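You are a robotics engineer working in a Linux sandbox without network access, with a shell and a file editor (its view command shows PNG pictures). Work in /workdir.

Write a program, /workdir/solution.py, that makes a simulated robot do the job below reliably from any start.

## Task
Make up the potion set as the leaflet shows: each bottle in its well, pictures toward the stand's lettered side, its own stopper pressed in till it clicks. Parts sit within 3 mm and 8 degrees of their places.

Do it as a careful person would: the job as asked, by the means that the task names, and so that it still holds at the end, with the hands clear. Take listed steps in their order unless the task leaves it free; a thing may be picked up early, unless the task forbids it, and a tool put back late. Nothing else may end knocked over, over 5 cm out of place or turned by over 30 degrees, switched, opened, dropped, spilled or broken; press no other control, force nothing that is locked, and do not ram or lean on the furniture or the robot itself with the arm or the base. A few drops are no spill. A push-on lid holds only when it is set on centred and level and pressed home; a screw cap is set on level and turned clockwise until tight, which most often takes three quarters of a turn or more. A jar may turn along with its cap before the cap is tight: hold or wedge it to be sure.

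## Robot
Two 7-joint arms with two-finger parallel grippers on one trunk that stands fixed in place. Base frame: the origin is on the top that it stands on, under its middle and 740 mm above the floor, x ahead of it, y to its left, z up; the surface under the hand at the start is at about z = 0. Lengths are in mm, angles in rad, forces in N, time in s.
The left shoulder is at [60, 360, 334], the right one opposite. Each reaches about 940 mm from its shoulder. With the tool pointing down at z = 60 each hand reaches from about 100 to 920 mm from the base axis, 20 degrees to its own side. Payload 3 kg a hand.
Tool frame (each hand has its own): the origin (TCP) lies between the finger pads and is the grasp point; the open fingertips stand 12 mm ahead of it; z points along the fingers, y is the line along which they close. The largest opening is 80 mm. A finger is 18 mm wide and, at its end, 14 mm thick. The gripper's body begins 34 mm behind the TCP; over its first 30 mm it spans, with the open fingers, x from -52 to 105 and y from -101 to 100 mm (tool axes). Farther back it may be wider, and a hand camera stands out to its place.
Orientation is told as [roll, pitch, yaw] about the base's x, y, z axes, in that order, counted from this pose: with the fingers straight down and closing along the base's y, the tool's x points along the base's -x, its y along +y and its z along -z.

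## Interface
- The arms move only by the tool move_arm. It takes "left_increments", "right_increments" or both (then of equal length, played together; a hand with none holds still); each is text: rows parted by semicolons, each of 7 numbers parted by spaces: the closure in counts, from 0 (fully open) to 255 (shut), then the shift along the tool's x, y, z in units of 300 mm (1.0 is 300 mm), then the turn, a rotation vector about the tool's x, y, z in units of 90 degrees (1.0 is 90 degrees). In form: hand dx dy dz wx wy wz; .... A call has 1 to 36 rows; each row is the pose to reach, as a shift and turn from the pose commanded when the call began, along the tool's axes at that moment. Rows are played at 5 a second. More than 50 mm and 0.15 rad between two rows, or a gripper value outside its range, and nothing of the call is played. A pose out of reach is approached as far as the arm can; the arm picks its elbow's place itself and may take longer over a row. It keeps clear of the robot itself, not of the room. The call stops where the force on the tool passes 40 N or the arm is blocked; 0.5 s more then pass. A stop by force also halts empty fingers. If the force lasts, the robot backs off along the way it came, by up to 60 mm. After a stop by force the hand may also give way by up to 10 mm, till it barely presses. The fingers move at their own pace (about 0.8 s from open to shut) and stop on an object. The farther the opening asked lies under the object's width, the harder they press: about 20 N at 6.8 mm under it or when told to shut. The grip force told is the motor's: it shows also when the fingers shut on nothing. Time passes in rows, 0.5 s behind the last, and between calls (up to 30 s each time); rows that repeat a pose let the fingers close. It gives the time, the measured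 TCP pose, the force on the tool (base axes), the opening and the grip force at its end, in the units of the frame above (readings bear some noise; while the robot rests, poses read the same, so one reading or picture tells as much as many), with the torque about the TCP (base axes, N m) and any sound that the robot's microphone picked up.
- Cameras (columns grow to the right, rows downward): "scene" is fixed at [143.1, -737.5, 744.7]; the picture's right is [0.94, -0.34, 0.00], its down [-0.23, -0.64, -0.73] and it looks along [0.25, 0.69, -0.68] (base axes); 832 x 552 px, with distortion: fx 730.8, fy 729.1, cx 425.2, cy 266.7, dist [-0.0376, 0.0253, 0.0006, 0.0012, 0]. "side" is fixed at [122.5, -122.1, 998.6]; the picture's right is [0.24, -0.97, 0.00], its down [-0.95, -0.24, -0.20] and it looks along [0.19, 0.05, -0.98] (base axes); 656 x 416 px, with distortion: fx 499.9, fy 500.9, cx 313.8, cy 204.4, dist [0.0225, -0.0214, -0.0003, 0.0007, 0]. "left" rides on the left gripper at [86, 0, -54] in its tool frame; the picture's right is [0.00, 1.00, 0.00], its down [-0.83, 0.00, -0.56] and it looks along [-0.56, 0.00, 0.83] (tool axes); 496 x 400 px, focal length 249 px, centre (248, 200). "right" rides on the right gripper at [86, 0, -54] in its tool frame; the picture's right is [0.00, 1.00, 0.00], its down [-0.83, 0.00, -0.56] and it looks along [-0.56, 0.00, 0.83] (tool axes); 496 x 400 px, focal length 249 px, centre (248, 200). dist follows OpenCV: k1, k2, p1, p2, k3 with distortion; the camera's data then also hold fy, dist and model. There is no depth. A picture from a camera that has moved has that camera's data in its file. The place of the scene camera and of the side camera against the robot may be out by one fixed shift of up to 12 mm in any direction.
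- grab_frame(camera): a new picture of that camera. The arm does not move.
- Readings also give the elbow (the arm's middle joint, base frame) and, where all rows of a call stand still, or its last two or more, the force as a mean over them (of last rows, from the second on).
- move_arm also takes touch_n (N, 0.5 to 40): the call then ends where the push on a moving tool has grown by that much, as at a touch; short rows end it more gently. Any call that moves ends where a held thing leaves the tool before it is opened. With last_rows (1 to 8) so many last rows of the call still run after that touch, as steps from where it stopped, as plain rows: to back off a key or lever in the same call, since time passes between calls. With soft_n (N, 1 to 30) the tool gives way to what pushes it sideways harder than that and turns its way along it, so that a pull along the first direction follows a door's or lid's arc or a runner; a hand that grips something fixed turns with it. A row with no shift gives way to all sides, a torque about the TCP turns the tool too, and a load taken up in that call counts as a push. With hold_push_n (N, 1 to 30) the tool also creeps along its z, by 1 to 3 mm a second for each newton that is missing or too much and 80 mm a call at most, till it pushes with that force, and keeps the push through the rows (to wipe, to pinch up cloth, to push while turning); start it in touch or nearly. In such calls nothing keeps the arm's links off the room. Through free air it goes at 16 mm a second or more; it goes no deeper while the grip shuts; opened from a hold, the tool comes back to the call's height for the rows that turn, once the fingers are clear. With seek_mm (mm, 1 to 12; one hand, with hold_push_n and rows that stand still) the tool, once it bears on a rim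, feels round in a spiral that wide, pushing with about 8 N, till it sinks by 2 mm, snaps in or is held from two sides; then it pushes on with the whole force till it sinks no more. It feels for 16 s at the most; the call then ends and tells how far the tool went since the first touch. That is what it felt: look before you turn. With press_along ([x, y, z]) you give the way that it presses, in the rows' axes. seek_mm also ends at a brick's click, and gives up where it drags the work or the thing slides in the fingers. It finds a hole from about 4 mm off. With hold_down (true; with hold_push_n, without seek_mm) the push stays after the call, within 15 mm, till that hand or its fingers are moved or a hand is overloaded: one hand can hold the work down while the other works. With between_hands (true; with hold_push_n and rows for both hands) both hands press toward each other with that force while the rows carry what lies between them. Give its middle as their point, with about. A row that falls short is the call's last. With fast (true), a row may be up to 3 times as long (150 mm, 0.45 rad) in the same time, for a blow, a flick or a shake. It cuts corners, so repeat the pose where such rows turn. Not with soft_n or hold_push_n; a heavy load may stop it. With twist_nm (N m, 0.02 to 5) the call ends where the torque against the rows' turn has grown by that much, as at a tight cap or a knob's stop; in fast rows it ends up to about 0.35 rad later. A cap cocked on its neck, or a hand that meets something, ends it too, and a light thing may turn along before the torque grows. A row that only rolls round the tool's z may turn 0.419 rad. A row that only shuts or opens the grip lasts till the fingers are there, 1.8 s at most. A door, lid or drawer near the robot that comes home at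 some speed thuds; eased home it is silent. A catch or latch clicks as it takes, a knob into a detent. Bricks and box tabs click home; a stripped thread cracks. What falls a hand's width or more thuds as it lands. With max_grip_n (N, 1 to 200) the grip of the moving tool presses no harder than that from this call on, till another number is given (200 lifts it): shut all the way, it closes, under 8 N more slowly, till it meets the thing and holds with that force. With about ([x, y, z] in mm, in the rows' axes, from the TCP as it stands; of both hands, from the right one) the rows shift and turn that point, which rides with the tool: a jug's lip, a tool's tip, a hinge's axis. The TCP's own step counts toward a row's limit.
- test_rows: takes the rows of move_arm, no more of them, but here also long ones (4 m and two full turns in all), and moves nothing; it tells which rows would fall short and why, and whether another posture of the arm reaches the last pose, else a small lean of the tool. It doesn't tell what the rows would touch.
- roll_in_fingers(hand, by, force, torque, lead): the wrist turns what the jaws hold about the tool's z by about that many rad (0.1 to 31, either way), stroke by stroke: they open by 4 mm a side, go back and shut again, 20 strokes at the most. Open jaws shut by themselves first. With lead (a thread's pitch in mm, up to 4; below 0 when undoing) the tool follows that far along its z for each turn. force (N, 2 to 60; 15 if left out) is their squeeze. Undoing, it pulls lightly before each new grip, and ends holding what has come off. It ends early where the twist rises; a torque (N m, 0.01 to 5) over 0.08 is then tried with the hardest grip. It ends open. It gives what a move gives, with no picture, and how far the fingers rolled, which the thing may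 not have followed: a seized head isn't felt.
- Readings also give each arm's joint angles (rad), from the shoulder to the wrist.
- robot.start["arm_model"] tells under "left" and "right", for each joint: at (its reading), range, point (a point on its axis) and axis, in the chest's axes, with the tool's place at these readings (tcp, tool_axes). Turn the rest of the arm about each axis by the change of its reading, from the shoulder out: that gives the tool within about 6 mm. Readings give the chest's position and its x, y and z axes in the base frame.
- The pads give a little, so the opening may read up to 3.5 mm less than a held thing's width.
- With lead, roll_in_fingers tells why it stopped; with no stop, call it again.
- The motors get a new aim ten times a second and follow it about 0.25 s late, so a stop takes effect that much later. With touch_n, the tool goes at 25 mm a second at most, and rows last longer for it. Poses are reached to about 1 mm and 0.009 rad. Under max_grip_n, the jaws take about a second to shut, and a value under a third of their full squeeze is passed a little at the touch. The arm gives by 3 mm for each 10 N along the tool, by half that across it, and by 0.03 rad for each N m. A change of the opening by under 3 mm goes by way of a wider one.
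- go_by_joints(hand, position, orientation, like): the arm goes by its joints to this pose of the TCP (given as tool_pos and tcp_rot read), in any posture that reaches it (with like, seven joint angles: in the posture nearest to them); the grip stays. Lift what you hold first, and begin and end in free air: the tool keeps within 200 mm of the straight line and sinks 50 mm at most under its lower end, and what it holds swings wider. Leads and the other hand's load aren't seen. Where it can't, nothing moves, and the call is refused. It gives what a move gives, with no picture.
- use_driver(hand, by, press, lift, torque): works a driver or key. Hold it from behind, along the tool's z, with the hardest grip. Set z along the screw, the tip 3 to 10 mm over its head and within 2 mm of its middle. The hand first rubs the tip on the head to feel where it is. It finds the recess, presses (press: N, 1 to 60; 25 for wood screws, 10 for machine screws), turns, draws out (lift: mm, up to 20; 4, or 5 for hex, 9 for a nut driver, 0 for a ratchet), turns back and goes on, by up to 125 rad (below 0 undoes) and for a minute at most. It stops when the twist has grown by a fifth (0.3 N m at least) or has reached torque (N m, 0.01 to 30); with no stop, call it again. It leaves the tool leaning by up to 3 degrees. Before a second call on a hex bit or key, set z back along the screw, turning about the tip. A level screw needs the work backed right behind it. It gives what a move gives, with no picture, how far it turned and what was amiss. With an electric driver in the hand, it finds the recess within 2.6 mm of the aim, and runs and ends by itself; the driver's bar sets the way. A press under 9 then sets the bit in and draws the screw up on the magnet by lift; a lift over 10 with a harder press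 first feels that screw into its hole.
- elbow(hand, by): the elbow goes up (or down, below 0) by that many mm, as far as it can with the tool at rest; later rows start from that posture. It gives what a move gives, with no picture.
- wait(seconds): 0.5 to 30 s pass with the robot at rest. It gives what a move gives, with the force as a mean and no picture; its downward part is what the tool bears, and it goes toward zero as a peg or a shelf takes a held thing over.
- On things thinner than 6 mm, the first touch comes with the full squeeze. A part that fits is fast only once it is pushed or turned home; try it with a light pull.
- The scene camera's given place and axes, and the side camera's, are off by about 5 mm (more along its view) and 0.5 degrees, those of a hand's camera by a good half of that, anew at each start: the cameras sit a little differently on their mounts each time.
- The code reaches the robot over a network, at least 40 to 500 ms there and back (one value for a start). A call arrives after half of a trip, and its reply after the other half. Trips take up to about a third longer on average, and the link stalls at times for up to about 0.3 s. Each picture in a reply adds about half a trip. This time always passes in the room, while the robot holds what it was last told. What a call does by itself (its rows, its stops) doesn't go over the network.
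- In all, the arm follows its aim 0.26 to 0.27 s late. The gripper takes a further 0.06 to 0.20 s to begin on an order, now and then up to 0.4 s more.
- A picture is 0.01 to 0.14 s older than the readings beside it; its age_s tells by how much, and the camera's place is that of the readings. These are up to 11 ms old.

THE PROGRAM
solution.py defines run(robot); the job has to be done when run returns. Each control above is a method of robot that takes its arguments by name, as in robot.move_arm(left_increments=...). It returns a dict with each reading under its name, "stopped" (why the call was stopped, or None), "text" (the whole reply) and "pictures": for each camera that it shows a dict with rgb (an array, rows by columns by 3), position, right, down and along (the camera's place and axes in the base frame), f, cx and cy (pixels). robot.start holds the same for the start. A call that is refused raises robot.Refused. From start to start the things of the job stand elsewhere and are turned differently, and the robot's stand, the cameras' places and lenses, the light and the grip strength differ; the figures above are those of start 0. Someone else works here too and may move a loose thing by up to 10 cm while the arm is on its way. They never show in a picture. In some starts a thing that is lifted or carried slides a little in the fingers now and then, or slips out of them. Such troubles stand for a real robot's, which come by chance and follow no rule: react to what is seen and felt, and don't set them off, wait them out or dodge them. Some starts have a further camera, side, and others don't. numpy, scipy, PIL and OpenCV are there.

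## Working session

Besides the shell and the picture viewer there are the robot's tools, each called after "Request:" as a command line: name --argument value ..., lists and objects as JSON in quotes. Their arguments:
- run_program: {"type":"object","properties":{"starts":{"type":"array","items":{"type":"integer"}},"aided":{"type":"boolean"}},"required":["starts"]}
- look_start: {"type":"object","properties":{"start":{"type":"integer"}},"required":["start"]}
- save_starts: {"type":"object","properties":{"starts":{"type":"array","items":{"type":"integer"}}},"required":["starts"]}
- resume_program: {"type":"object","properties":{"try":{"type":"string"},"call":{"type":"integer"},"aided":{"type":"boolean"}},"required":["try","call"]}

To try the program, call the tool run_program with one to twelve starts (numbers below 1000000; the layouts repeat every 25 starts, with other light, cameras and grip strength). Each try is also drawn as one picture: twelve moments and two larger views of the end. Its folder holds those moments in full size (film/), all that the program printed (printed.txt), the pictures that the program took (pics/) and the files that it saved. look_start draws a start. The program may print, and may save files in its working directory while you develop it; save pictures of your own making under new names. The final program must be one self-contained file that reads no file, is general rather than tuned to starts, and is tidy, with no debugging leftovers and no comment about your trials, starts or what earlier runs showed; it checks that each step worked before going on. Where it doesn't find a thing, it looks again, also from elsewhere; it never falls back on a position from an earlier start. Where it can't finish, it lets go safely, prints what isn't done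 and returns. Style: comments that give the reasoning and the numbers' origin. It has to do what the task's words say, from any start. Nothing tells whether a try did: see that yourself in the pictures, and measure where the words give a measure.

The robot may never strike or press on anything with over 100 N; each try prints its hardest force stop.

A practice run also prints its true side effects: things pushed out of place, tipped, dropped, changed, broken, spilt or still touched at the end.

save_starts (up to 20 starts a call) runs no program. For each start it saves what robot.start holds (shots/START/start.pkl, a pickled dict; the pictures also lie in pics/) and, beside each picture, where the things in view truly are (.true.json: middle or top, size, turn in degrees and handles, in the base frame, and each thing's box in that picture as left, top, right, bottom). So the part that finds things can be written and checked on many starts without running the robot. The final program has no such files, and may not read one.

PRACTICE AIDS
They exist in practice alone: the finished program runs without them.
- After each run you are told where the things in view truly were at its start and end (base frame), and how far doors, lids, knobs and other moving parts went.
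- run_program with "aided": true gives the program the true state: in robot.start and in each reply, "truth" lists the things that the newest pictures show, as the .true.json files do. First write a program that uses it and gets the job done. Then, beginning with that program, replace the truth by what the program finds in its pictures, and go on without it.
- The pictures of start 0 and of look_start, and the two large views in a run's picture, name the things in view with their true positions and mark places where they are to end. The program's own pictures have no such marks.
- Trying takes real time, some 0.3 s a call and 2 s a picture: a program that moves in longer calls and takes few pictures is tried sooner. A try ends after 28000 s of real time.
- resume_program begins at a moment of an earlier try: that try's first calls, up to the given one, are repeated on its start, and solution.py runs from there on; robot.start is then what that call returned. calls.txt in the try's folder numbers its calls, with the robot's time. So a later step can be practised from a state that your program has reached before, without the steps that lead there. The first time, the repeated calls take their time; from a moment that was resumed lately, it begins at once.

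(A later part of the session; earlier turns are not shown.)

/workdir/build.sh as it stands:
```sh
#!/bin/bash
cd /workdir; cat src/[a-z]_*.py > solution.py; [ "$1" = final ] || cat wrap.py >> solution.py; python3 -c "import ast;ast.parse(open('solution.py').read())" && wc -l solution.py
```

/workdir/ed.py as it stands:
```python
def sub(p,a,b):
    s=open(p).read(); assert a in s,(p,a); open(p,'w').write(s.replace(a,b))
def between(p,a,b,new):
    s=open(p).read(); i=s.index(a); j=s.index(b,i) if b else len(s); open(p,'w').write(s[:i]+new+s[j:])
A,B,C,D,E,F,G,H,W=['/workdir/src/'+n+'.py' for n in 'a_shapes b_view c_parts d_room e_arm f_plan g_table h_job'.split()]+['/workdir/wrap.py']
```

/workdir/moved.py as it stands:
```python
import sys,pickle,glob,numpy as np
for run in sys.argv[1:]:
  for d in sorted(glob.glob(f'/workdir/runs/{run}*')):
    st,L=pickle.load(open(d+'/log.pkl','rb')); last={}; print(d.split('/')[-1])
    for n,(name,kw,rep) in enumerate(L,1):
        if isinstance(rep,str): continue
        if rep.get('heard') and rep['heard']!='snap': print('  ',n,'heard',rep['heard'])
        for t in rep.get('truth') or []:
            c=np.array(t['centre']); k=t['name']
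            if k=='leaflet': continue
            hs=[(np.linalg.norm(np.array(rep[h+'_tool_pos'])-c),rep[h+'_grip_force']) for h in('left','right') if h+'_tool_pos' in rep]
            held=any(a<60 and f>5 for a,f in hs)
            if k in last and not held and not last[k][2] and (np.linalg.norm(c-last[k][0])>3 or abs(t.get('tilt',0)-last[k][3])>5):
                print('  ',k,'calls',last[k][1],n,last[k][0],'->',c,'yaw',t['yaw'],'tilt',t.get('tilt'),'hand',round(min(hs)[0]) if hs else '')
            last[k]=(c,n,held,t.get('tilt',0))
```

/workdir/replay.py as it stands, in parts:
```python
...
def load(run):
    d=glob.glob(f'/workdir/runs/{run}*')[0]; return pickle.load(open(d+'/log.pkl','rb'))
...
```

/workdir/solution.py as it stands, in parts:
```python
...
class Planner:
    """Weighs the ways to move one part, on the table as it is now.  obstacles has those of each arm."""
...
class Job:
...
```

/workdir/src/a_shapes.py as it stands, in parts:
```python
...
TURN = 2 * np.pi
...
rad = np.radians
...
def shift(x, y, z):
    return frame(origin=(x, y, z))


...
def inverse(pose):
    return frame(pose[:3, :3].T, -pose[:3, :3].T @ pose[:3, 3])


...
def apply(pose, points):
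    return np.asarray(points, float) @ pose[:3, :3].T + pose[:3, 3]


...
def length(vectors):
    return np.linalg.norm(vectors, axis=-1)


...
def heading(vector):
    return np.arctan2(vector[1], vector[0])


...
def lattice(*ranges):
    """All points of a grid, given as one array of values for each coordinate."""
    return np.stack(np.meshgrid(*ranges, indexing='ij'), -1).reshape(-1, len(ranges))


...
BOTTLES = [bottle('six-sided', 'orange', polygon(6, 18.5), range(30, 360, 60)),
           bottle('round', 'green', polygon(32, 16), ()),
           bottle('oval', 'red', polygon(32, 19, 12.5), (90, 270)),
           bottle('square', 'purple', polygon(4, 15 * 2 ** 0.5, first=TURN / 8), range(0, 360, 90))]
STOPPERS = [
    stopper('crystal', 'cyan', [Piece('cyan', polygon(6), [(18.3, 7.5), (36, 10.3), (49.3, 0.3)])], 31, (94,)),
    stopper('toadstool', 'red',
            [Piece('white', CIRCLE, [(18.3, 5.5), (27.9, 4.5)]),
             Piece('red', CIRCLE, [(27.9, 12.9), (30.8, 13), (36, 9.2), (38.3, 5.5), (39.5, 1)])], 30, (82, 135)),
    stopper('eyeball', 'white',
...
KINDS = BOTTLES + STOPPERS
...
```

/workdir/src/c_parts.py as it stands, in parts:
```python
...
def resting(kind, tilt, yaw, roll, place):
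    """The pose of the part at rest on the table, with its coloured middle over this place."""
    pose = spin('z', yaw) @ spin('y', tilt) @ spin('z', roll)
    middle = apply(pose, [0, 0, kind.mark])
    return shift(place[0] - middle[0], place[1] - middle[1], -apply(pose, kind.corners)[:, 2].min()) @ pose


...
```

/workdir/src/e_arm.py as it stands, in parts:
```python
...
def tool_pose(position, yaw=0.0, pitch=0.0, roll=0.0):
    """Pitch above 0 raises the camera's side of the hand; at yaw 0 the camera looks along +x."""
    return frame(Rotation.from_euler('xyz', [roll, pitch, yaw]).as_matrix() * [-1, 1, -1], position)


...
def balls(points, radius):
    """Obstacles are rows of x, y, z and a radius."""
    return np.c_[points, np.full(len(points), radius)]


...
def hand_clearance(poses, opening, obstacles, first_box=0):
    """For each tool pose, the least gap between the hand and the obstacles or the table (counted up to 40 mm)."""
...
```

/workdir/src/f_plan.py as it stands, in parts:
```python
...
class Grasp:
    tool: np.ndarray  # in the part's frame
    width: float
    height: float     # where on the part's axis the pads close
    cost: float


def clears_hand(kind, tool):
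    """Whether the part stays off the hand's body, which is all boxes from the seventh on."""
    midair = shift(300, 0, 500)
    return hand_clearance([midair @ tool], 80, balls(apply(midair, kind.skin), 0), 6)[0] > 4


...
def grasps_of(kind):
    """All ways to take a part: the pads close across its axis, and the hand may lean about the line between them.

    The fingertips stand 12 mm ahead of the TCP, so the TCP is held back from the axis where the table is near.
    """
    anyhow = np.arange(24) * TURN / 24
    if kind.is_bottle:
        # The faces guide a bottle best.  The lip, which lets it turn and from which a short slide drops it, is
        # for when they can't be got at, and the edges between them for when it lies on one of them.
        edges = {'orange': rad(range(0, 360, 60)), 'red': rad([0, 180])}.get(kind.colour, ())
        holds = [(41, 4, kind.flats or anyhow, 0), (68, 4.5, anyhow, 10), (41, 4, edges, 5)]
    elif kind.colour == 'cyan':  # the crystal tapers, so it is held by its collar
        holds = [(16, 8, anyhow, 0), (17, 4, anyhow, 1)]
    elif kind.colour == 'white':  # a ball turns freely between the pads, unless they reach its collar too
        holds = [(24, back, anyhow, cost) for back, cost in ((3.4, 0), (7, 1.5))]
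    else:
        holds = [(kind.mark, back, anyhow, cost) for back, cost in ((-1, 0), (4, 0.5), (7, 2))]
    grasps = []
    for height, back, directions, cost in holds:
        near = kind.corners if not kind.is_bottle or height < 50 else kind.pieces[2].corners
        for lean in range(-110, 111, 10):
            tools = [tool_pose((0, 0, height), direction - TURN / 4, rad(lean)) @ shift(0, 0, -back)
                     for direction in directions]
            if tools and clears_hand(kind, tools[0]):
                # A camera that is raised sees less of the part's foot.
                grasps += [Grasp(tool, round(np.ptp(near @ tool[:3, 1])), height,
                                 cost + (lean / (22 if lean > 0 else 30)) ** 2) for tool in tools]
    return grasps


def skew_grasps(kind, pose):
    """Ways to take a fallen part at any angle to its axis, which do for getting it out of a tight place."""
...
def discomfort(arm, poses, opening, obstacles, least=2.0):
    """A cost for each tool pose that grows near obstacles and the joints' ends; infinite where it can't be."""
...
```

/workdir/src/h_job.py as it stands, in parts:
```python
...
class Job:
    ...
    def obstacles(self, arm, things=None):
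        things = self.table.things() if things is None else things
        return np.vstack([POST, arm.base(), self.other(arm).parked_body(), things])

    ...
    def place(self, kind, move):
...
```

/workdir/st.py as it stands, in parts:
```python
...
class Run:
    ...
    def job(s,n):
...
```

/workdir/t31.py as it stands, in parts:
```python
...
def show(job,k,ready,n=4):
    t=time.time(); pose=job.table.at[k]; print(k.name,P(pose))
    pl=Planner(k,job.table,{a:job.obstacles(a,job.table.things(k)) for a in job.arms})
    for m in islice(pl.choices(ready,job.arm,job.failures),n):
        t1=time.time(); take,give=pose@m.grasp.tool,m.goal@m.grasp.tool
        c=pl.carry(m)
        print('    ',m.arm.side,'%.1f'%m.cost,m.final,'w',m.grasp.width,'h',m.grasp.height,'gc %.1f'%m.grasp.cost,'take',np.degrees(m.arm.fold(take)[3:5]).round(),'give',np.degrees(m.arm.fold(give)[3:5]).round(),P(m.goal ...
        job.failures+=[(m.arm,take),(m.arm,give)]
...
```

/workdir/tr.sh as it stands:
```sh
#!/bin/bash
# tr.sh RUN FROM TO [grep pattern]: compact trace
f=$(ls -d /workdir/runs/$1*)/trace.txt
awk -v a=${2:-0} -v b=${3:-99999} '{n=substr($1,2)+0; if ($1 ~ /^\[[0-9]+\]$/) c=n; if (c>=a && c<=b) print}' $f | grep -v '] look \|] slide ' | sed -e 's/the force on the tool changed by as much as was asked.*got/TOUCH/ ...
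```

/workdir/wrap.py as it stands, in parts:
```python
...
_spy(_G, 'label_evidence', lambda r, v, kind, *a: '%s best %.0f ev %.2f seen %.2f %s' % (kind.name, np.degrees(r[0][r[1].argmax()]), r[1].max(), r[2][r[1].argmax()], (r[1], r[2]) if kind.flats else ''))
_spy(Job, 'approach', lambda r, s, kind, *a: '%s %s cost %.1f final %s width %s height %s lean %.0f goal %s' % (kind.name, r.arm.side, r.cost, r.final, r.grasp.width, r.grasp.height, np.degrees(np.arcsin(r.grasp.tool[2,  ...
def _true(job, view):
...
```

Request:
run_program --starts '[4012,4013,4014,4015,4016,4017,4018,4019,4020,4021,4022,4023]' --aided true

```text
start 4012: the program ran to its end; ended at 567 s after 343 calls; force stops 0; side effects: none; picture: runs/034_start4012/film.png
truly, at the start (base frame, mm): potion stand middle [425.0, -215.0, 10.0], turned -79.0 degrees; round potion bottle middle [436.0, 97.0, 35.0], turned 10.0 degrees; square potion bottle middle [495.0, 89.0, 35.0], turned 162.0 degrees; six-sided potion bottle middle [330.0, -29.0, 35.0], turned 80.0 degrees; oval potion bottle middle [143.0, -42.0, 35.0], turned -47.0 degrees; toadstool stopper middle [336.0, -192.0, 20.0], turned -108.0 degrees; pumpkin stopper middle [368.0, 168.0, 21.0], turned -90.0 degrees; crystal stopper middle [266.0, -7.0, 25.0], turned -44.0 degrees; eyeball stopper middle [237.0, 78.0, 20.0], turned 14.0 degrees; leaflet middle [662.0, -135.0, 133.0], turned -85.0 degrees; leaflet middle [645.0, 383.0, 133.0], turned -90.0 degrees; ghost shade middle [396.0, 253.0, 48.0], turned -100.0 degrees
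truly, at the end (base frame, mm): potion stand middle [425.0, -216.0, 10.0], turned -79.0 degrees; round potion bottle middle [420.0, -189.0, 39.0], turned -79.0 degrees; square potion bottle middle [441.0, -298.0, 39.0], turned -79.0 degrees; six-sided potion bottle middle [410.0, -134.0, 39.0], turned -79.0 degrees; oval potion bottle middle [430.0, -244.0, 39.0], turned -77.0 degrees; toadstool stopper middle [420.0, -189.0, 85.0], turned 12.0 degrees; pumpkin stopper middle [441.0, -298.0, 86.0], turned -155.0 degrees; crystal stopper middle [410.0, -134.0, 90.0], turned -49.0 degrees; eyeball stopper middle [430.0, -244.0, 85.0], turned 26.0 degrees
The potion set is made up.
calls 343 real 995 s ['416344']

start 4013: the program ran to its end; ended at 566 s after 342 calls; force stops 0; side effects: none; picture: runs/034_start4013/film.png
truly, at the start (base frame, mm): potion stand middle [318.0, -344.0, 10.0], turned 168.0 degrees; round potion bottle middle [297.0, 126.0, 35.0], turned 129.0 degrees; square potion bottle middle [356.0, -152.0, 35.0], turned -125.0 degrees; six-sided potion bottle middle [421.0, -24.0, 35.0], turned -77.0 degrees; oval potion bottle middle [319.0, 10.0, 35.0], turned 110.0 degrees; toadstool stopper middle [116.0, -163.0, 20.0], turned -91.0 degrees; pumpkin stopper middle [357.0, -251.0, 21.0], turned 27.0 degrees; crystal stopper middle [226.0, -74.0, 25.0], turned -36.0 degrees; eyeball stopper middle [212.0, 160.0, 20.0], turned -145.0 degrees; leaflet middle [633.0, -64.0, 133.0], turned -97.0 degrees
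truly, at the end (base frame, mm): potion stand middle [319.0, -346.0, 10.0], turned 167.0 degrees; round potion bottle middle [346.0, -353.0, 39.0], turned 166.0 degrees; square potion bottle middle [237.0, -328.0, 39.0], turned 167.0 degrees; six-sided potion bottle middle [401.0, -365.0, 39.0], turned 167.0 degrees; oval potion bottle middle [291.0, -340.0, 39.0], turned 164.0 degrees; toadstool stopper middle [346.0, -353.0, 85.0], turned 30.0 degrees; pumpkin stopper middle [237.0, -328.0, 86.0], turned 14.0 degrees; crystal stopper middle [401.0, -365.0, 90.0], turned -44.0 degrees; eyeball stopper middle [291.0, -340.0, 85.0], turned 4.0 degrees
The potion set is made up.
calls 342 real 985 s ['435016']

start 4014: the program ran to its end; ended at 721 s after 422 calls; force stops 0; side effects: none; picture: runs/034_start4014/film.png
truly, at the start (base frame, mm): potion stand middle [404.0, -169.0, 10.0], turned -117.0 degrees; round potion bottle middle [516.0, 181.0, 35.0], turned 67.0 degrees; square potion bottle middle [370.0, -9.0, 35.0], turned -164.0 degrees; six-sided potion bottle middle [195.0, -162.0, 35.0], turned 67.0 degrees; oval potion bottle middle [245.0, 32.0, 35.0], turned 151.0 degrees; toadstool stopper middle [250.0, 96.0, 20.0], turned -27.0 degrees; pumpkin stopper middle [237.0, -330.0, 21.0], turned 51.0 degrees; crystal stopper middle [301.0, -5.0, 25.0], turned 50.0 degrees; eyeball stopper middle [132.0, 82.0, 20.0], turned 42.0 degrees; leaflet middle [664.0, -47.0, 133.0], turned -91.0 degrees; ghost shade middle [396.0, 303.0, 48.0], turned -100.0 degrees; leaflet middle [645.0, 433.0, 133.0], turned -90.0 degrees; witch hat middle [281.0, 318.0, 23.0], turned -90.0 degrees
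truly, at the end (base frame, mm): potion stand middle [403.0, -168.0, 10.0], turned -117.0 degrees; round potion bottle middle [415.0, -144.0, 39.0], turned -118.0 degrees; square potion bottle middle [366.0, -243.0, 39.0], turned -117.0 degrees; six-sided potion bottle middle [441.0, -94.0, 39.0], turned -117.0 degrees; oval potion bottle middle [391.0, -193.0, 39.0], turned -116.0 degrees; toadstool stopper middle [415.0, -144.0, 85.0], turned -26.0 degrees; pumpkin stopper middle [366.0, -243.0, 86.0], turned 10.0 degrees; crystal stopper middle [441.0, -94.0, 90.0], turned 33.0 degrees; eyeball stopper middle [391.0, -193.0, 85.0], turned -154.0 degrees
Setback: the eyeball stopper slipped from the fingers.
The potion set is made up.
calls 422 real 1153 s ['470108']

start 4015: the program ran to its end; ended at 657 s after 352 calls; force stops 0; side effects: none; picture: runs/034_start4015/film.png
truly, at the start (base frame, mm): potion stand middle [415.0, -22.0, 10.0], turned -77.0 degrees; round potion bottle middle [229.0, -20.0, 35.0], turned 13.0 degrees; square potion bottle middle [322.0, 102.0, 35.0], turned 93.0 degrees; six-sided potion bottle middle [146.0, -53.0, 35.0], turned 95.0 degrees; oval potion bottle middle [292.0, -150.0, 35.0], turned 0.0 degrees; toadstool stopper middle [322.0, -324.0, 20.0], turned 158.0 degrees; pumpkin stopper middle [379.0, -269.0, 21.0], turned 134.0 degrees; crystal stopper middle [338.0, -223.0, 25.0], turned -97.0 degrees; eyeball stopper middle [145.0, -126.0, 20.0], turned 124.0 degrees; leaflet middle [645.0, 283.0, 133.0], turned -90.0 degrees; ghost shade middle [396.0, 153.0, 48.0], turned -100.0 degrees; leaflet middle [673.0, -309.0, 133.0], turned -91.0 degrees; night light base middle [361.0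, 283.0, 15.0], turned -90.0 degrees; witch hat middle [281.0, 168.0, 23.0], turned -90.0 degrees
truly, at the end (base frame, mm): potion stand middle [417.0, -22.0, 10.0], turned -77.0 degrees; round potion bottle middle [411.0, 5.0, 39.0], turned -76.0 degrees; square potion bottle middle [437.0, -104.0, 39.0], turned -77.0 degrees; six-sided potion bottle middle [399.0, 60.0, 39.0], turned -77.0 degrees; oval potion bottle middle [424.0, -49.0, 39.0], turned -76.0 degrees; toadstool stopper middle [411.0, 5.0, 85.0], turned 158.0 degrees; pumpkin stopper middle [437.0, -104.0, 86.0], turned 131.0 degrees; crystal stopper middle [399.0, 60.0, 90.0], turned -108.0 degrees; eyeball stopper middle [424.0, -49.0, 85.0], turned 122.0 degrees
The potion set is made up.
calls 352 real 1087 s ['482048']

start 4016: the program ran to its end; ended at 680 s after 390 calls; force stops 0; side effects: none; picture: runs/034_start4016/film.png
truly, at the start (base frame, mm): potion stand middle [357.0, -43.0, 10.0], turned -1.0 degrees; round potion bottle middle [103.0, -127.0, 35.0], turned -44.0 degrees; square potion bottle middle [284.0, 104.0, 35.0], turned -36.0 degrees; six-sided potion bottle middle [188.0, 28.0, 35.0], turned 165.0 degrees; oval potion bottle middle [410.0, 100.0, 35.0], turned -127.0 degrees; toadstool stopper middle [347.0, -234.0, 20.0], turned -171.0 degrees; pumpkin stopper middle [343.0, 92.0, 21.0], turned -20.0 degrees; crystal stopper middle [236.0, -308.0, 25.0], turned 79.0 degrees; eyeball stopper middle [210.0, -74.0, 10.0], turned 14.0 degrees; leaflet middle [595.0, 383.0, 133.0], turned -90.0 degrees; ghost shade middle [346.0, 253.0, 48.0], turned -100.0 degrees; leaflet middle [615.0, -84.0, 133.0], turned -88.0 degrees;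 night light base middle [311.0, 383.0, 15.0], turned -90.0 degrees; witch hat middle [231.0, 268.0, 23.0], turned -90.0 degrees
truly, at the end (base frame, mm): potion stand middle [357.0, -41.0, 10.0], turned -1.0 degrees; round potion bottle middle [329.0, -40.0, 39.0], turned 0.0 degrees; square potion bottle middle [441.0, -42.0, 39.0], turned -1.0 degrees; six-sided potion bottle middle [274.0, -39.0, 39.0], turned -1.0 degrees; oval potion bottle middle [385.0, -42.0, 39.0], turned -1.0 degrees; toadstool stopper middle [329.0, -40.0, 85.0], turned -172.0 degrees; pumpkin stopper middle [441.0, -42.0, 86.0], turned -28.0 degrees; crystal stopper middle [274.0, -39.0, 90.0], turned 88.0 degrees; eyeball stopper middle [385.0, -42.0, 85.0], turned -129.0 degrees
The potion set is made up.
calls 390 real 1209 s ['459008']

start 4017: the program ran to its end; ended at 537 s after 341 calls; force stops 0; side effects: none; picture: runs/034_start4017/film.png
truly, at the start (base frame, mm): potion stand middle [368.0, -78.0, 10.0], turned 20.0 degrees; round potion bottle middle [234.0, 33.0, 35.0], turned 156.0 degrees; square potion bottle middle [111.0, -150.0, 35.0], turned -173.0 degrees; six-sided potion bottle middle [355.0, 78.0, 35.0], turned 62.0 degrees; oval potion bottle middle [334.0, 193.0, 35.0], turned 16.0 degrees; toadstool stopper middle [92.0, 56.0, 20.0], turned 79.0 degrees; pumpkin stopper middle [388.0, -211.0, 21.0], turned -138.0 degrees; crystal stopper middle [325.0, -270.0, 25.0], turned -96.0 degrees; eyeball stopper middle [41.0, -145.0, 20.0], turned -122.0 degrees; leaflet middle [606.0, -123.0, 133.0], turned -91.0 degrees; ghost shade middle [346.0, 303.0, 48.0], turned -100.0 degrees; leaflet middle [595.0, 433.0, 133.0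], turned -90.0 degrees
truly, at the end (base frame, mm): potion stand middle [365.0, -79.0, 10.0], turned 20.0 degrees; round potion bottle middle [339.0, -89.0, 39.0], turned 21.0 degrees; square potion bottle middle [444.0, -49.0, 39.0], turned 20.0 degrees; six-sided potion bottle middle [287.0, -107.0, 39.0], turned 20.0 degrees; oval potion bottle middle [391.0, -69.0, 39.0], turned 21.0 degrees; toadstool stopper middle [339.0, -89.0, 85.0], turned 85.0 degrees; pumpkin stopper middle [444.0, -49.0, 86.0], turned -134.0 degrees; crystal stopper middle [287.0, -107.0, 90.0], turned -98.0 degrees; eyeball stopper middle [391.0, -69.0, 85.0], turned -147.0 degrees
The potion set is made up.
calls 341 real 1023 s ['447620']

start 4018: the program ran to its end; ended at 836 s after 528 calls; force stops 0; side effects: none; picture: runs/034_start4018/film.png
truly, at the start (base frame, mm): potion stand middle [293.0, -258.0, 10.0], turned 63.0 degrees; round potion bottle middle [361.0, 36.0, 35.0], turned -17.0 degrees; square potion bottle middle [223.0, 189.0, 35.0], turned 140.0 degrees; six-sided potion bottle middle [86.0, -40.0, 35.0], turned -102.0 degrees; oval potion bottle middle [396.0, -45.0, 35.0], turned -23.0 degrees; toadstool stopper middle [299.0, -86.0, 20.0], turned 8.0 degrees; pumpkin stopper middle [106.0, -99.0, 21.0], turned 17.0 degrees; crystal stopper middle [199.0, -316.0, 10.0], turned -73.0 degrees; eyeball stopper middle [117.0, 41.0, 20.0], turned 105.0 degrees; leaflet middle [629.0, -97.0, 133.0], turned -91.0 degrees; leaflet middle [595.0, 383.0, 133.0], turned -90.0 degrees; ghost shade middle [346.0, 253.0, 48.0], turned -100.0 degrees
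truly, at the end (base frame, mm): potion stand middle [292.0, -259.0, 10.0], turned 62.0 degrees; round potion bottle middle [280.0, -284.0, 39.0], turned 62.0 degrees; square potion bottle middle [332.0, -185.0, 39.0], turned 62.0 degrees; six-sided potion bottle middle [254.0, -333.0, 39.0], turned 63.0 degrees; oval potion bottle middle [305.0, -235.0, 39.0], turned 62.0 degrees; toadstool stopper middle [280.0, -284.0, 85.0], turned 9.0 degrees; pumpkin stopper middle [332.0, -185.0, 86.0], turned 50.0 degrees; crystal stopper middle [254.0, -333.0, 90.0], turned 31.0 degrees; eyeball stopper middle [305.0, -235.0, 85.0], turned 108.0 degrees
Setback: the crystal stopper has swung in the fingers.
The potion set is made up.
calls 528 real 1389 s ['431224']

start 4019: the program ran to its end; ended at 854 s after 508 calls; force stops 0; side effects: none; picture: runs/034_start4019/film.png
truly, at the start (base frame, mm): potion stand middle [366.0, -47.0, 10.0], turned -90.0 degrees; round potion bottle middle [262.0, 194.0, 35.0], turned 135.0 degrees; square potion bottle middle [266.0, 76.0, 35.0], turned 108.0 degrees; six-sided potion bottle middle [102.0, 82.0, 35.0], turned 156.0 degrees; oval potion bottle middle [299.0, 136.0, 35.0], turned -23.0 degrees; toadstool stopper middle [484.0, -25.0, 20.0], turned 8.0 degrees; pumpkin stopper middle [311.0, -202.0, 21.0], turned -88.0 degrees; crystal stopper middle [279.0, -280.0, 25.0], turned 10.0 degrees; eyeball stopper middle [288.0, -4.0, 20.0], turned 52.0 degrees; leaflet middle [632.0, -129.0, 133.0], turned -84.0 degrees; ghost shade middle [396.0, 303.0, 48.0], turned -100.0 degrees; leaflet middle [645.0, 433.0, 133.0], turned -90.0 degrees
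truly, at the end (base frame, mm): potion stand middle [366.0, -46.0, 10.0], turned -90.0 degrees; round potion bottle middle [365.0, -18.0, 39.0], turned -89.0 degrees; square potion bottle middle [366.0, -131.0, 39.0], turned -90.0 degrees; six-sided potion bottle middle [366.0, 37.0, 39.0], turned -90.0 degrees; oval potion bottle middle [366.0, -75.0, 39.0], turned -90.0 degrees; toadstool stopper middle [365.0, -18.0, 85.0], turned 23.0 degrees; pumpkin stopper middle [366.0, -131.0, 86.0], turned -87.0 degrees; crystal stopper middle [366.0, 37.0, 90.0], turned 0.0 degrees; eyeball stopper middle [366.0, -75.0, 85.0], turned 68.0 degrees
Setback: the round bottle slipped from the fingers.
Setback: the square bottle slipped from the fingers.
The potion set is made up.
calls 508 real 1550 s ['416936']

start 4020: the program ran to its end; ended at 1248 s after 686 calls; force stops 0; side effects: none; picture: runs/034_start4020/film.png
truly, at the start (base frame, mm): potion stand middle [351.0, -250.0, 10.0], turned 100.0 degrees; round potion bottle middle [366.0, -96.0, 35.0], turned 78.0 degrees; square potion bottle middle [266.0, -39.0, 35.0], turned 180.0 degrees; six-sided potion bottle middle [477.0, -138.0, 35.0], turned -160.0 degrees; oval potion bottle middle [406.0, -405.0, 35.0], turned 143.0 degrees; toadstool stopper middle [156.0, -229.0, 20.0], turned 98.0 degrees; pumpkin stopper middle [349.0, 18.0, 21.0], turned 167.0 degrees; crystal stopper middle [214.0, -29.0, 25.0], turned 74.0 degrees; eyeball stopper middle [105.0, -187.0, 20.0], turned 124.0 degrees; leaflet middle [622.0, -269.0, 133.0], turned -90.0 degrees; ghost shade middle [396.0, 153.0, 48.0], turned -100.0 degrees
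truly, at the end (base frame, mm): potion stand middle [351.0, -244.0, 10.0], turned 101.0 degrees; round potion bottle middle [356.0, -272.0, 39.0], turned 101.0 degrees; square potion bottle middle [335.0, -161.0, 39.0], turned 101.0 degrees; six-sided potion bottle middle [366.0, -326.0, 39.0], turned 101.0 degrees; oval potion bottle middle [346.0, -217.0, 39.0], turned 100.0 degrees; toadstool stopper middle [356.0, -272.0, 85.0], turned 110.0 degrees; pumpkin stopper middle [335.0, -161.0, 86.0], turned 163.0 degrees; crystal stopper middle [366.0, -326.0, 90.0], turned 70.0 degrees; eyeball stopper middle [346.0, -217.0, 85.0], turned 165.0 degrees
Setback: the oval bottle slipped from the fingers.
Setback: the oval bottle slipped from the fingers.
Setback: the oval bottle slipped from the fingers.
Setback: the square bottle slid in the fingers.
The potion set is made up.
calls 686 real 1655 s ['488168']

start 4021: the program ran to its end; ended at 825 s after 469 calls; force stops 0; side effects: none; picture: runs/034_start4021/film.png
truly, at the start (base frame, mm): potion stand middle [436.0, -200.0, 10.0], turned -111.0 degrees; round potion bottle middle [477.0, -38.0, 35.0], turned -133.0 degrees; square potion bottle middle [308.0, -32.0, 35.0], turned 78.0 degrees; six-sided potion bottle middle [211.0, -209.0, 35.0], turned -95.0 degrees; oval potion bottle middle [478.0, 88.0, 35.0], turned -54.0 degrees; toadstool stopper middle [222.0, -43.0, 20.0], turned 102.0 degrees; pumpkin stopper middle [328.0, 83.0, 21.0], turned -151.0 degrees; crystal stopper middle [274.0, -43.0, 10.0], turned -86.0 degrees; eyeball stopper middle [240.0, -350.0, 20.0], turned 85.0 degrees; leaflet middle [634.0, -89.0, 133.0], turned -90.0 degrees; ghost shade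 middle [396.0, 253.0, 48.0], turned -100.0 degrees; leaflet middle [645.0, 383.0, 133.0], turned -90.0 degrees
truly, at the end (base frame, mm): potion stand middle [436.0, -201.0, 10.0], turned -112.0 degrees; round potion bottle middle [446.0, -175.0, 39.0], turned -109.0 degrees; square potion bottle middle [404.0, -279.0, 39.0], turned -112.0 degrees; six-sided potion bottle middle [467.0, -123.0, 39.0], turned -112.0 degrees; oval potion bottle middle [426.0, -227.0, 39.0], turned -111.0 degrees; toadstool stopper middle [446.0, -175.0, 85.0], turned 97.0 degrees; pumpkin stopper middle [405.0, -279.0, 86.0], turned -82.0 degrees; crystal stopper middle [467.0, -123.0, 90.0], turned -88.0 degrees; eyeball stopper middle [426.0, -227.0, 85.0], turned 49.0 degrees
Setback: the pumpkin stopper slipped from the fingers.
The potion set is made up.
calls 469 real 1289 s ['477512']

start 4022: the program ran to its end; ended at 554 s after 317 calls; force stops 0; side effects: none; picture: runs/034_start4022/film.png
truly, at the start (base frame, mm): potion stand middle [392.0, -129.0, 10.0], turned 37.0 degrees; round potion bottle middle [453.0, 30.0, 35.0], turned -121.0 degrees; square potion bottle middle [390.0, 122.0, 35.0], turned -24.0 degrees; six-sided potion bottle middle [248.0, 39.0, 35.0], turned -73.0 degrees; oval potion bottle middle [218.0, -145.0, 35.0], turned 47.0 degrees; toadstool stopper middle [189.0, 19.0, 20.0], turned 10.0 degrees; pumpkin stopper middle [399.0, -282.0, 21.0], turned 144.0 degrees; crystal stopper middle [353.0, 43.0, 25.0], turned 149.0 degrees; eyeball stopper middle [163.0, -202.0, 20.0], turned 85.0 degrees; leaflet middle [657.0, -165.0, 133.0], turned -86.0 degrees
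truly, at the end (base frame, mm): potion stand middle [393.0, -130.0, 10.0], turned 37.0 degrees; round potion bottle middle [371.0, -147.0, 39.0], turned 35.0 degrees; square potion bottle middle [461.0, -79.0, 39.0], turned 37.0 degrees; six-sided potion bottle middle [326.0, -180.0, 39.0], turned 36.0 degrees; oval potion bottle middle [416.0, -113.0, 39.0], turned 37.0 degrees; toadstool stopper middle [371.0, -147.0, 85.0], turned 16.0 degrees; pumpkin stopper middle [461.0, -79.0, 86.0], turned 166.0 degrees; crystal stopper middle [326.0, -180.0, 90.0], turned 157.0 degrees; eyeball stopper middle [416.0, -113.0, 85.0], turned 92.0 degrees
The potion set is made up.
calls 317 real 1081 s ['450260']

start 4023: the program ran to its end; ended at 693 s after 351 calls; force stops 0; side effects: none; picture: runs/034_start4023/film.png
truly, at the start (base frame, mm): potion stand middle [236.0, 6.0, 10.0], turned 91.0 degrees; round potion bottle middle [104.0, -89.0, 35.0], turned 134.0 degrees; square potion bottle middle [399.0, -10.0, 35.0], turned -139.0 degrees; six-sided potion bottle middle [151.0, 225.0, 35.0], turned 121.0 degrees; oval potion bottle middle [104.0, 32.0, 35.0], turned 18.0 degrees; toadstool stopper middle [351.0, -202.0, 20.0], turned -111.0 degrees; pumpkin stopper middle [373.0, 125.0, 21.0], turned 55.0 degrees; crystal stopper middle [17.0, -172.0, 25.0], turned -137.0 degrees; eyeball stopper middle [286.0, -202.0, 20.0], turned 56.0 degrees; leaflet middle [562.0, -11.0, 133.0], turned -92.0 degrees; leaflet middle [545.0, 433.0, 133.0], turned -90.0 degrees; ghost shade middle [296.0, 303.0, 48.0], turned -100.0 degrees
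truly, at the end (base frame, mm): potion stand middle [236.0, 7.0, 10.0], turned 91.0 degrees; round potion bottle middle [236.0, -21.0, 39.0], turned 93.0 degrees; square potion bottle middle [234.0, 91.0, 39.0], turned 91.0 degrees; six-sided potion bottle middle [238.0, -77.0, 39.0], turned 91.0 degrees; oval potion bottle middle [236.0, 35.0, 39.0], turned 91.0 degrees; toadstool stopper middle [236.0, -21.0, 85.0], turned -108.0 degrees; pumpkin stopper middle [234.0, 91.0, 86.0], turned 57.0 degrees; crystal stopper middle [238.0, -77.0, 90.0], turned -180.0 degrees; eyeball stopper middle [236.0, 35.0, 85.0], turned 57.0 degrees
The potion set is made up.
calls 351 real 1134 s ['444572']
```

```bash
cd /workdir && ls shots | head -40 | tr '\n' ' '; cat > t77.py <<'EOF'
exec(open('t31.py').read().split("if __name__")[0])
import json
pts={}
for d in glob.glob('shots/*'):
    s=int(d.split('/')[1])%25
    for f in glob.glob(d+'/pics/*.true.json'):
        j=json.load(open(f)); j=j if isinstance(j,list) else j.get('things') or list(j.values())[0]
        for t in j:
            if 'bottle' in t['name'] or 'stopper' in t['name']: pts[(s,t['name'])]=t.get('centre') or t.get('middle')
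print(len(pts))
near=sorted(pts.items(),key=lambda kv:np.hypot(*kv[1][:2]))[:14]
print([(k[0],k[1][:5],[round(x) for x in v]) for k,v in near])
a=np.array(list(pts.values())); print(a.min(0),a.max(0))
print(sorted([(round(v[0]),round(v[1])) for v in a if v[0]<130]))
EOF
python3 t77.py
```

```text
0 1 10 11 12 13 14 15 16 17 18 19 2 20 21 22 23 24 3 4 5 6 7 8 9 200
[(18, 'six-s', [86, -40, 35]), (10, 'round', [92, -46, 35]), (17, 'toads', [92, 56, 20]), (23, 'oval ', [104, 32, 35]), (1, 'round', [110, -9, 35]), (9, 'toads', [117, 0, 20]), (7, 'eyeba', [101, -60, 20]), (18, 'eyeba', [117, 41, 20]), (19, 'six-s', [102, 82, 35]), (23, 'round', [104, -89, 35]), (1, 'six-s', [126, 67, 35]), (18, 'pumpk', [106, -99, 21]), (12, 'oval ', [143, -42, 35]), (17, 'eyeba', [41, -145, 20])]
[  17. -405.   10.] [531. 225.  35.]
[(17, -172), (41, -145), (67, -165), (86, -40), (88, -208), (92, -46), (92, 56), (101, -60), (102, 82), (103, -213), (103, -127), (104, -89), (104, 32), (105, -187), (106, -99), (110, -9), (111, -150), (116, -163), (116, 122), (117, 0), (117, 41), (126, 67)]
```

```bash
cd /workdir && cat > t78.py <<'EOF'
exec(open('t31.py').read().split("if __name__")[0])
r=Run('032_start3007'); job=r.job(465)
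obs={a:job.obstacles(a,balls([[900,0,0]],1)) for a in job.arms}
def best(k,pose,gs):
    b=np.inf
    for a in job.arms:
        for w in {g.width for g in gs}:
            t=np.array([pose@g.tool for g in gs if g.width==w])
            b=min(b,(discomfort(a,t,w+10,obs[a])+[g.cost for g in gs if g.width==w]).min())
    return b
for k,tilt in ((BOTTLES[3],0),(STOPPERS[2],0),(STOPPERS[0],0)):
    print(k.name,tilt)
    xs=(0,20,40,60,70,80,90,100,110)
    print('    ',*['%4d'%x for x in xs])
    for y in (0,-20,-40,-60,-80,-110,-140,-180,-220):
        row=[]
        for x in xs:
            if np.hypot(x,y)<70: row.append('   -'); continue
            pose=resting(k,tilt,0.4,0,np.array([x,y]))
            row.append('%4.0f'%best(k,pose,grasps_of(k)))
        print('%4d'%y,*row)
EOF
time python3 t78.py
```

```text
square bottle 0
        0   20   40   60   70   80   90  100  110
   0    -    -    -    -   11    8    6    4    3
 -20    -    -    -    -   15    9    6    4    3
 -40    -    -    -   14    6    5    4    4    3
 -60    -    -    4    4    3    3    2    2    2
 -80    4    3    3    2    2    1    1    1    1
-110    3    3    2    2    1    1    1    1    0
-140    5    3    2    1    1    1    1    1    0
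-180    5    3    3    2    1    1    1    0    0
-220   11    5    6    3    2    2    1    1    1
eyeball stopper 0
        0   20   40   60   70   80   90  100  110
   0    -    -    -    -   14   14    9    7    3
 -20    -    -    -    -   14   12    8    6    3
 -40    -    -    -   14    9    8    6    3    3
 -60    -    -    5    4    3    3    3    2    2
 -80    8    4    3    2    2    2    2    1    1
-110    4    3    2    2    1    1    1    1    1
-140    3    2    2    1    1    1    1    0    0
-180    5    3    2    1    1    1    1    1    0
-220    7    4    3    2    2    1    1    1    1
crystal stopper 0
        0   20   40   60   70   80   90  100  110
   0    -    -    -    -  inf  inf    9    5    4
 -20    -    -    -    -  inf  inf    9    4    4
 -40    -    -    -  inf   10    8    5    4    3
 -60    -    -    4    4    4    4    3    2    2
 -80    6    4    4    2    2    2    2    1    1
-110    4    3    2    2    1    1    1    1    1
-140    3    3    2    1    1    1    1    1    0
-180    5    3    2    1    1    1    1    1    0
-220    7    5    3    2    2    1    1    1    1
real	2m3.660s
user	2m3.193s
sys	0m0.640s
```

```bash
cd /workdir && cat > t79.py <<'EOF'
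exec(open('t31.py').read().split("if __name__")[0])
import sys
r=Run('032_start3007'); job=r.job(465)
obs={a:job.obstacles(a,balls([[900,0,0]],1)) for a in job.arms}
def feas(pose,gs):
    if not gs: return False
    for a in job.arms:
        for w in {g.width for g in gs}:
            t=np.array([pose@g.tool for g in gs if g.width==w])
            t=t[(t[:,2,2]<-0.25)&(np.abs(t[:,2,1])<0.2)]
            if not len(t): continue
            t=t[hand_clearance(t,w+10,obs[a])>2]
            if len(t) and (discomfort(a,t,w+10,obs[a])<20).any(): return True
    return False
rng=np.random.default_rng(0)
k=KINDS[int(sys.argv[1])]; hs=eval(sys.argv[2]); print(k.name)
n=0; c=np.zeros(2); bad=[]
while n<120:
    x,y=rng.uniform(0,125),rng.uniform(-110,0); pose=resting(k,k.rests[0],rng.uniform(0,6.28),0,np.array([x,y]))
    sk=apply(pose,k.skin)
    if length(sk[:,:2]).min()<55: continue
    n+=1
    a=feas(pose,grasps_of(k)) or feas(pose,skew_grasps(k,pose))
    b=a or any(feas(pose,skew_grasps(replace(k,mark=h),pose)) for h in hs)
    c+=[a,b]
    if not a: bad.append((round(x),round(y),round(np.degrees(heading(pose[:,2]))),b))
print(c,bad)
EOF
(python3 t79.py 3 '(8,45,62)' > v/o1.txt & python3 t79.py 5 '(5,14)' > v/o2.txt; wait); cat v/o1.txt v/o2.txt
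```

```text
square bottle
[115. 119.] [(22, -67, 23, True), (45, -64, -165, True), (89, -17, -116, True), (68, -43, -140, False), (76, -37, -122, True)]
toadstool stopper
[109. 117.] [(76, -30, -164, True), (45, -47, 116, True), (74, -17, 52, False), (1, -70, 28, True), (7, -68, 155, True), (84, -31, 60, True), (82, -9, 23, False), (88, -20, -7, False), (84, -26, 40, True), (66, -17, 175, True), (68, -43, -140, True)]
```

```bash
cd /workdir && grep -n "grasp.height\|\.height" src/*.py wrap.py | cut -c1-140; python3 - <<'EOF'
exec(open('ed.py').read())
between(F,"def skew_grasps","def discomfort",'''def skew_grasps(kind, pose):
    """Ways to take a fallen part at any angle to its axis, which do for getting it out of a tight place.

    Where its middle can't be got at, an end may be: a bottle's foot, shoulder or neck, or a stopper's collar.
    """
    heights, grasps = (kind.mark, 10, 45, 62) if kind.is_bottle else (kind.mark, 13), []
    for height, yaw, pitch in lattice(heights, np.arange(24) * TURN / 24, rad(np.arange(-30, 51, 10))):
        point = apply(pose, [0, 0, height])
        # The fingertips' lowest edge stays 3 mm above the table.
        back = max(3, 12 + (3 + 9 * abs(np.sin(pitch)) - point[2]) / np.cos(pitch))
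        tool = inverse(pose) @ tool_pose(point, yaw, pitch) @ shift(0, 0, -back)
        x, y, _ = apply(inverse(tool), kind.skin).T
        y = y[np.abs(x) < 14]
        tool = tool @ shift(0, (y.min() + y.max()) / 2, 0)
        if np.ptp(y) < 64 and clears_hand(kind, tool):
            skew = np.arcsin(min(1, abs(tool[2, 1])))
            cost = 10 + 5 * skew + (pitch / 0.5) ** 2 + 4 * (height != kind.mark)
            grasps.append(Grasp(tool, 8 * np.ceil(np.ptp(y) / 8), height, cost))
    return grasps


''')
EOF
./build.sh; cat > t80.py <<'EOF'
exec(open('t31.py').read().split("if __name__")[0])
import resource
r=Run('032_start3010'); k=BOTTLES[0]
show(r.job(201),k,False,3); show(r.job(263),k,False,3)
print(resource.getrusage(0).ru_maxrss)
EOF
python3 t80.py
```

```text
src/a_shapes.py:135:        self.height = self.corners[:, 2].max()
src/a_shapes.py:136:        self.is_bottle = self.height > 60
src/c_parts.py:188:    for step in kind.height * np.array([0.2, 0.1, 0.05]):
src/c_parts.py:193:                six = np.eye(6)[freedom] * (step if freedom < 3 else 2 * step / kind.height)
src/g_table.py:14:    return apply(pose, [0, 0, kind.height / 2])
src/g_zchoose.py:55:        beside = [rod(*apply(self.table.at[other], [(0, 0, 10), (0, 0, other.height - 5)]), 12)
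wrap.py:47:_spy(Job, 'approach', lambda r, s, kind, *a: '%s %s cost %.1f final %s width %s height %s lean %.0f goal %s' % (kind.name, r.arm.
wrap.py:52:            mid = apply(view.tool @ job.held, [0, 0, job.load.height / 2])
2276 solution.py
six-sided bottle [ 159. -200.   15.] yaw 55 tilt 90
     left 36.3 False w 64.0 h 25.0 gc 13.6 take [-87.  10.] give [-34.  10.] [222.   8.  16.] yaw 120 tilt 90 carry 31 7.5 s + 0.8
     left 38.1 False w 40.0 h 10.0 gc 14.9 take [-56.   0.] give [-5. -0.] [222.   8.  16.] yaw 120 tilt 90 carry 25 0.0 s + 0.5
     left 41.1 False w 48.0 h 62.0 gc 17.1 take [-194.    0.] give [-138.    0.] [222.   8.  16.] yaw 120 tilt 90 carry 25 0.0 s + 0.5
six-sided bottle [210.  26.  16.] yaw 91 tilt 90
     right 17.8 False w 20 h 68 gc 11.8 take [17. 50.] give [ 64. -40.] [370. 100.   0.] yaw 90 tilt 0 carry 29 10.3 s + 0.4
     right 18.3 False w 20 h 68 gc 11.8 take [17. 50.] give [ 81. -40.] [210.  30.   0.] yaw 120 tilt 0 carry 27 0.0 s + 0.3
     left 32.5 False w 48.0 h 25.0 gc 11.5 take [-41.  10.] give [-11.  10.] [222.   8.  16.] yaw 120 tilt 90 carry 11 0.0 s + 0.1
186692
```

```bash
cd /workdir && python3 - <<'EOF'
exec(open('ed.py').read())
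sub(F,"""    width: float
    height: float     # where on the part's axis the pads close
""","""    width: float
""")
sub(F,"""                grasps += [Grasp(tool, round(np.ptp(near @ tool[:3, 1])), height,
                                 cost + (lean / (22 if lean > 0 else 30)) ** 2) for tool in tools]
""","""                total = cost + (lean / (22 if lean > 0 else 30)) ** 2
                grasps += [Grasp(tool, round(np.ptp(near @ tool[:3, 1])), total) for tool in tools]
""")
sub(F,"8 * np.ceil(np.ptp(y) / 8), height, cost)","8 * np.ceil(np.ptp(y) / 8), cost)")
sub(W,"r.grasp.height","round(r.grasp.tool[2, 3])")
sub('/workdir/t31.py',"m.grasp.height","round(m.grasp.tool[2,3])")
EOF
./build.sh; sed -n '/^def run/,$p' wrap.py | cut -c1-170 | head -60
```

```text
2275 solution.py
def run(robot):
    t0 = time.time()
    rec = _Rec(robot)
    try: (_resume if robot.start['t'] > 1 else _run)(rec)
    except Exception: print(traceback.format_exc()[-300:]); _t(traceback.format_exc())
    start = dict(rec.start, pictures={}); pickle.dump(_STATES, open('states.pkl', 'wb'))
    pickle.dump((start, _LOG), open('log.pkl', 'wb')); open('trace.txt', 'w').write('\n'.join(_TRACE) + '\n')
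```

```bash
cd /workdir && cat >> solution.py <<'EOF'
_skew, _relays, _N = skew_grasps, Planner.relays, [0]
def skew_grasps(kind, pose):
    want = ((62, 10, 45) if kind.is_bottle else (13, 13, 13))[min(_N[0], 2)]
    out = []
    for g in _skew(kind, pose):
        # height at which the tool's axis meets the part's axis
        o, z = g.tool[:3, 3], g.tool[:3, 2]
        p = o + z * 8
        out.append(replace(g, cost=g.cost - 40 * (abs(p[2] - want) < 5 and _N[0] < 3)))
    return out
_take = Job.take
def _take2(s, kind, move):
    if move.grasp.cost < 0: _N[0] += 1
    return _take(s, kind, move)
Job.take = _take2
EOF
echo "032_start3010 201" > resume.txt
```

```text
(no output)
```

Request:
resume_program --try "032_start3010" --call 201 --aided true

```text
start 3010: the program ran to its end; ended at 1045 s after 490 calls; force stops 1, the hardest at 48 N; side effects: none; picture: runs/035_start3010/film.png
truly, at the start (base frame, mm): potion stand middle [368.0, -98.0, 10.0], turned -89.0 degrees; round potion bottle middle [92.0, -46.0, 35.0], turned -14.0 degrees; square potion bottle middle [214.0, -76.0, 35.0], turned -136.0 degrees; six-sided potion bottle middle [103.0, -213.0, 35.0], turned -18.0 degrees; oval potion bottle middle [287.0, 94.0, 35.0], turned 138.0 degrees; toadstool stopper middle [278.0, -85.0, 20.0], turned -1.0 degrees; pumpkin stopper middle [461.0, -129.0, 21.0], turned -78.0 degrees; crystal stopper middle [197.0, -178.0, 25.0], turned 0.0 degrees; eyeball stopper middle [406.0, -277.0, 20.0], turned 56.0 degrees; leaflet middle [601.0, -244.0, 133.0], turned -91.0 degrees; leaflet middle [645.0, 333.0, 133.0], turned -90.0 degrees; ghost shade middle [396.0, 203.0, 48.0], turned -100.0 degrees
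truly, at the end (base frame, mm): potion stand middle [370.0, -98.0, 10.0], turned -89.0 degrees; round potion bottle middle [370.0, -69.0, 39.0], turned -89.0 degrees; square potion bottle middle [371.0, -182.0, 39.0], turned -90.0 degrees; six-sided potion bottle middle [369.0, -13.0, 39.0], turned -89.0 degrees; oval potion bottle middle [370.0, -125.0, 39.0], turned -90.0 degrees; toadstool stopper middle [370.0, -69.0, 85.0], turned 46.0 degrees; pumpkin stopper middle [371.0, -182.0, 86.0], turned 43.0 degrees; crystal stopper middle [369.0, -13.0, 90.0], turned -30.0 degrees; eyeball stopper middle [370.0, -125.0, 85.0], turned 56.0 degrees
Setback: the six-sided bottle is not to be seen.
The potion set is made up.
calls 691 real 691 s ['460944']
```

```bash
cd /workdir && W=210 ./tr.sh 035_start3010 1 2000 'bring|approach|SETB|seek|moved [1-9]|FORCE|force' | head -40; python3 moved.py 035_start3010 | head
```

```text
[201] == bring six-sided bottle {'aside': False}
[233] SETBACK the six-sided bottle is not to be seen
[280] == bring six-sided bottle {'aside': False}
[305] approach six-sided bottle left cost 44.2 final False width 48.0 height 12 lean 60 goal [222.5 8.35 16.59] yaw 30.0 tilt 90.0
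[339] == bring six-sided bottle {'aside': False}
[348] approach six-sided bottle right cost -3.1 final False width 48.0 height 58 lean -58 goal [222.5 8.35 16.16] yaw 30.0 tilt 90.0
[382] == bring six-sided bottle {'aside': False}
[385] approach six-sided bottle right cost 14.1 final False width 37 height 44 lean -40 goal [370. 100. 0.] yaw 90.0 tilt 0.0
[415] == bring six-sided bottle {'aside': False}
[422] approach six-sided bottle right cost 1.7 final True width 32 height 45 lean 0 goal [367.71 -14.1 4. ] yaw -89.3 tilt 0.0
[436] in_hand belief [ 0.61 1.06 54.88] yaw 0.4 tilt 178.7 TRUE-belief mid(base) [-0.07 -0.11 0.56] {'yaw': -89.0, 'tilt': 2} moved 8.7
[449] == bring round bottle {'aside': False}
[485] approach round bottle left cost 5.1 final True width 32 height 44 lean 30 goal [367.76 -70.43 4. ] yaw -89.2 tilt 0.0
[501] in_hand belief [-20.99 -0.26 37.99] yaw -163.1 tilt 147.9 TRUE-belief mid(base) [-0.25 0.82 -0.36] {'yaw': -89.0, 'tilt': 1} moved 1.9
[503] in_hand belief [-19.2 -0.04 39.94] yaw -163.3 tilt 150.8 TRUE-belief mid(base) [-0.15 -0.32 0.32] {'yaw': -90.0, 'tilt': 1} moved 2.7
[512] == bring oval bottle {'aside': False}
[521] approach oval bottle right cost 2.9 final True width 25 height 45 lean 20 goal [ 368.96 -126.43 4. ] yaw -89.1 tilt 0.0
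[537] in_hand belief [-17.52 0.26 51.85] yaw -179.5 tilt 159.0 TRUE-belief mid(base) [0.09 0.17 0.7 ] {'yaw': -89.0, 'tilt': 1} moved 10.2
[539] in_hand belief [-15.24 -0.36 52.7 ] yaw -179.9 tilt 161.4 TRUE-belief mid(base) [-0.23 -0.48 -0.24] {'yaw': -88.0, 'tilt': 0} moved 2.5
[541] in_hand belief [-18.41 -0.61 51.43] yaw 179.6 tilt 158.0 TRUE-belief mid(base) [-0.32 1.22 -0.39] {'yaw': -89.0, 'tilt': 2} moved 3.4
[550] == bring square bottle {'aside': False}
[559] approach square bottle left cost 2.1 final True width 30 height 45 lean 20 goal [ 370.14 -181.96 4. ] yaw -89.1 tilt 0.0
[586] == bring crystal stopper {'aside': False}
[589] approach crystal stopper left cost 2.4 final True width 21 height 24 lean 0 goal [367.25 -13.97 65. ] yaw 0.9 tilt 0.0
[611] == bring toadstool stopper {'aside': False}
[614] approach toadstool stopper left cost 1.9 final True width 26 height 34 lean 10 goal [368.94 -69.73 65. ] yaw 45.9 tilt 0.0
[636] == bring eyeball stopper {'aside': False}
[639] approach eyeball stopper left cost 1.9 final True width 23 height 27 lean 10 goal [ 368.95 -125.29 65. ] yaw 0.7 tilt 0.0
[661] == bring pumpkin stopper {'aside': False}
[664] approach pumpkin stopper left cost 1.9 final True width 25 height 30 lean -10 goal [ 370.91 -181.82 65. ] yaw -28.8 tilt 0.0
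035_start3010
   six-sided potion bottle calls 149 150 [ 103. -213.   55.] -> [ 179. -171.   16.] yaw 145.0 tilt 90 hand 141
   crystal stopper calls 149 150 [ 197. -178.   25.] -> [ 207. -187.   25.] yaw 19.0 tilt 4 hand 137
   six-sided potion bottle calls 201 202 [ 179. -171.   16.] -> [328. 195.  16.] yaw 14.0 tilt 90 hand 
   crystal stopper calls 201 202 [ 209. -188.   25.] -> [ 197. -178.   25.] yaw 0.0 tilt 0 hand 
   witch hat calls 199 204 [281. 218.  23.] -> [278. 219.  23.] yaw -90.0 tilt 0 hand 332
```

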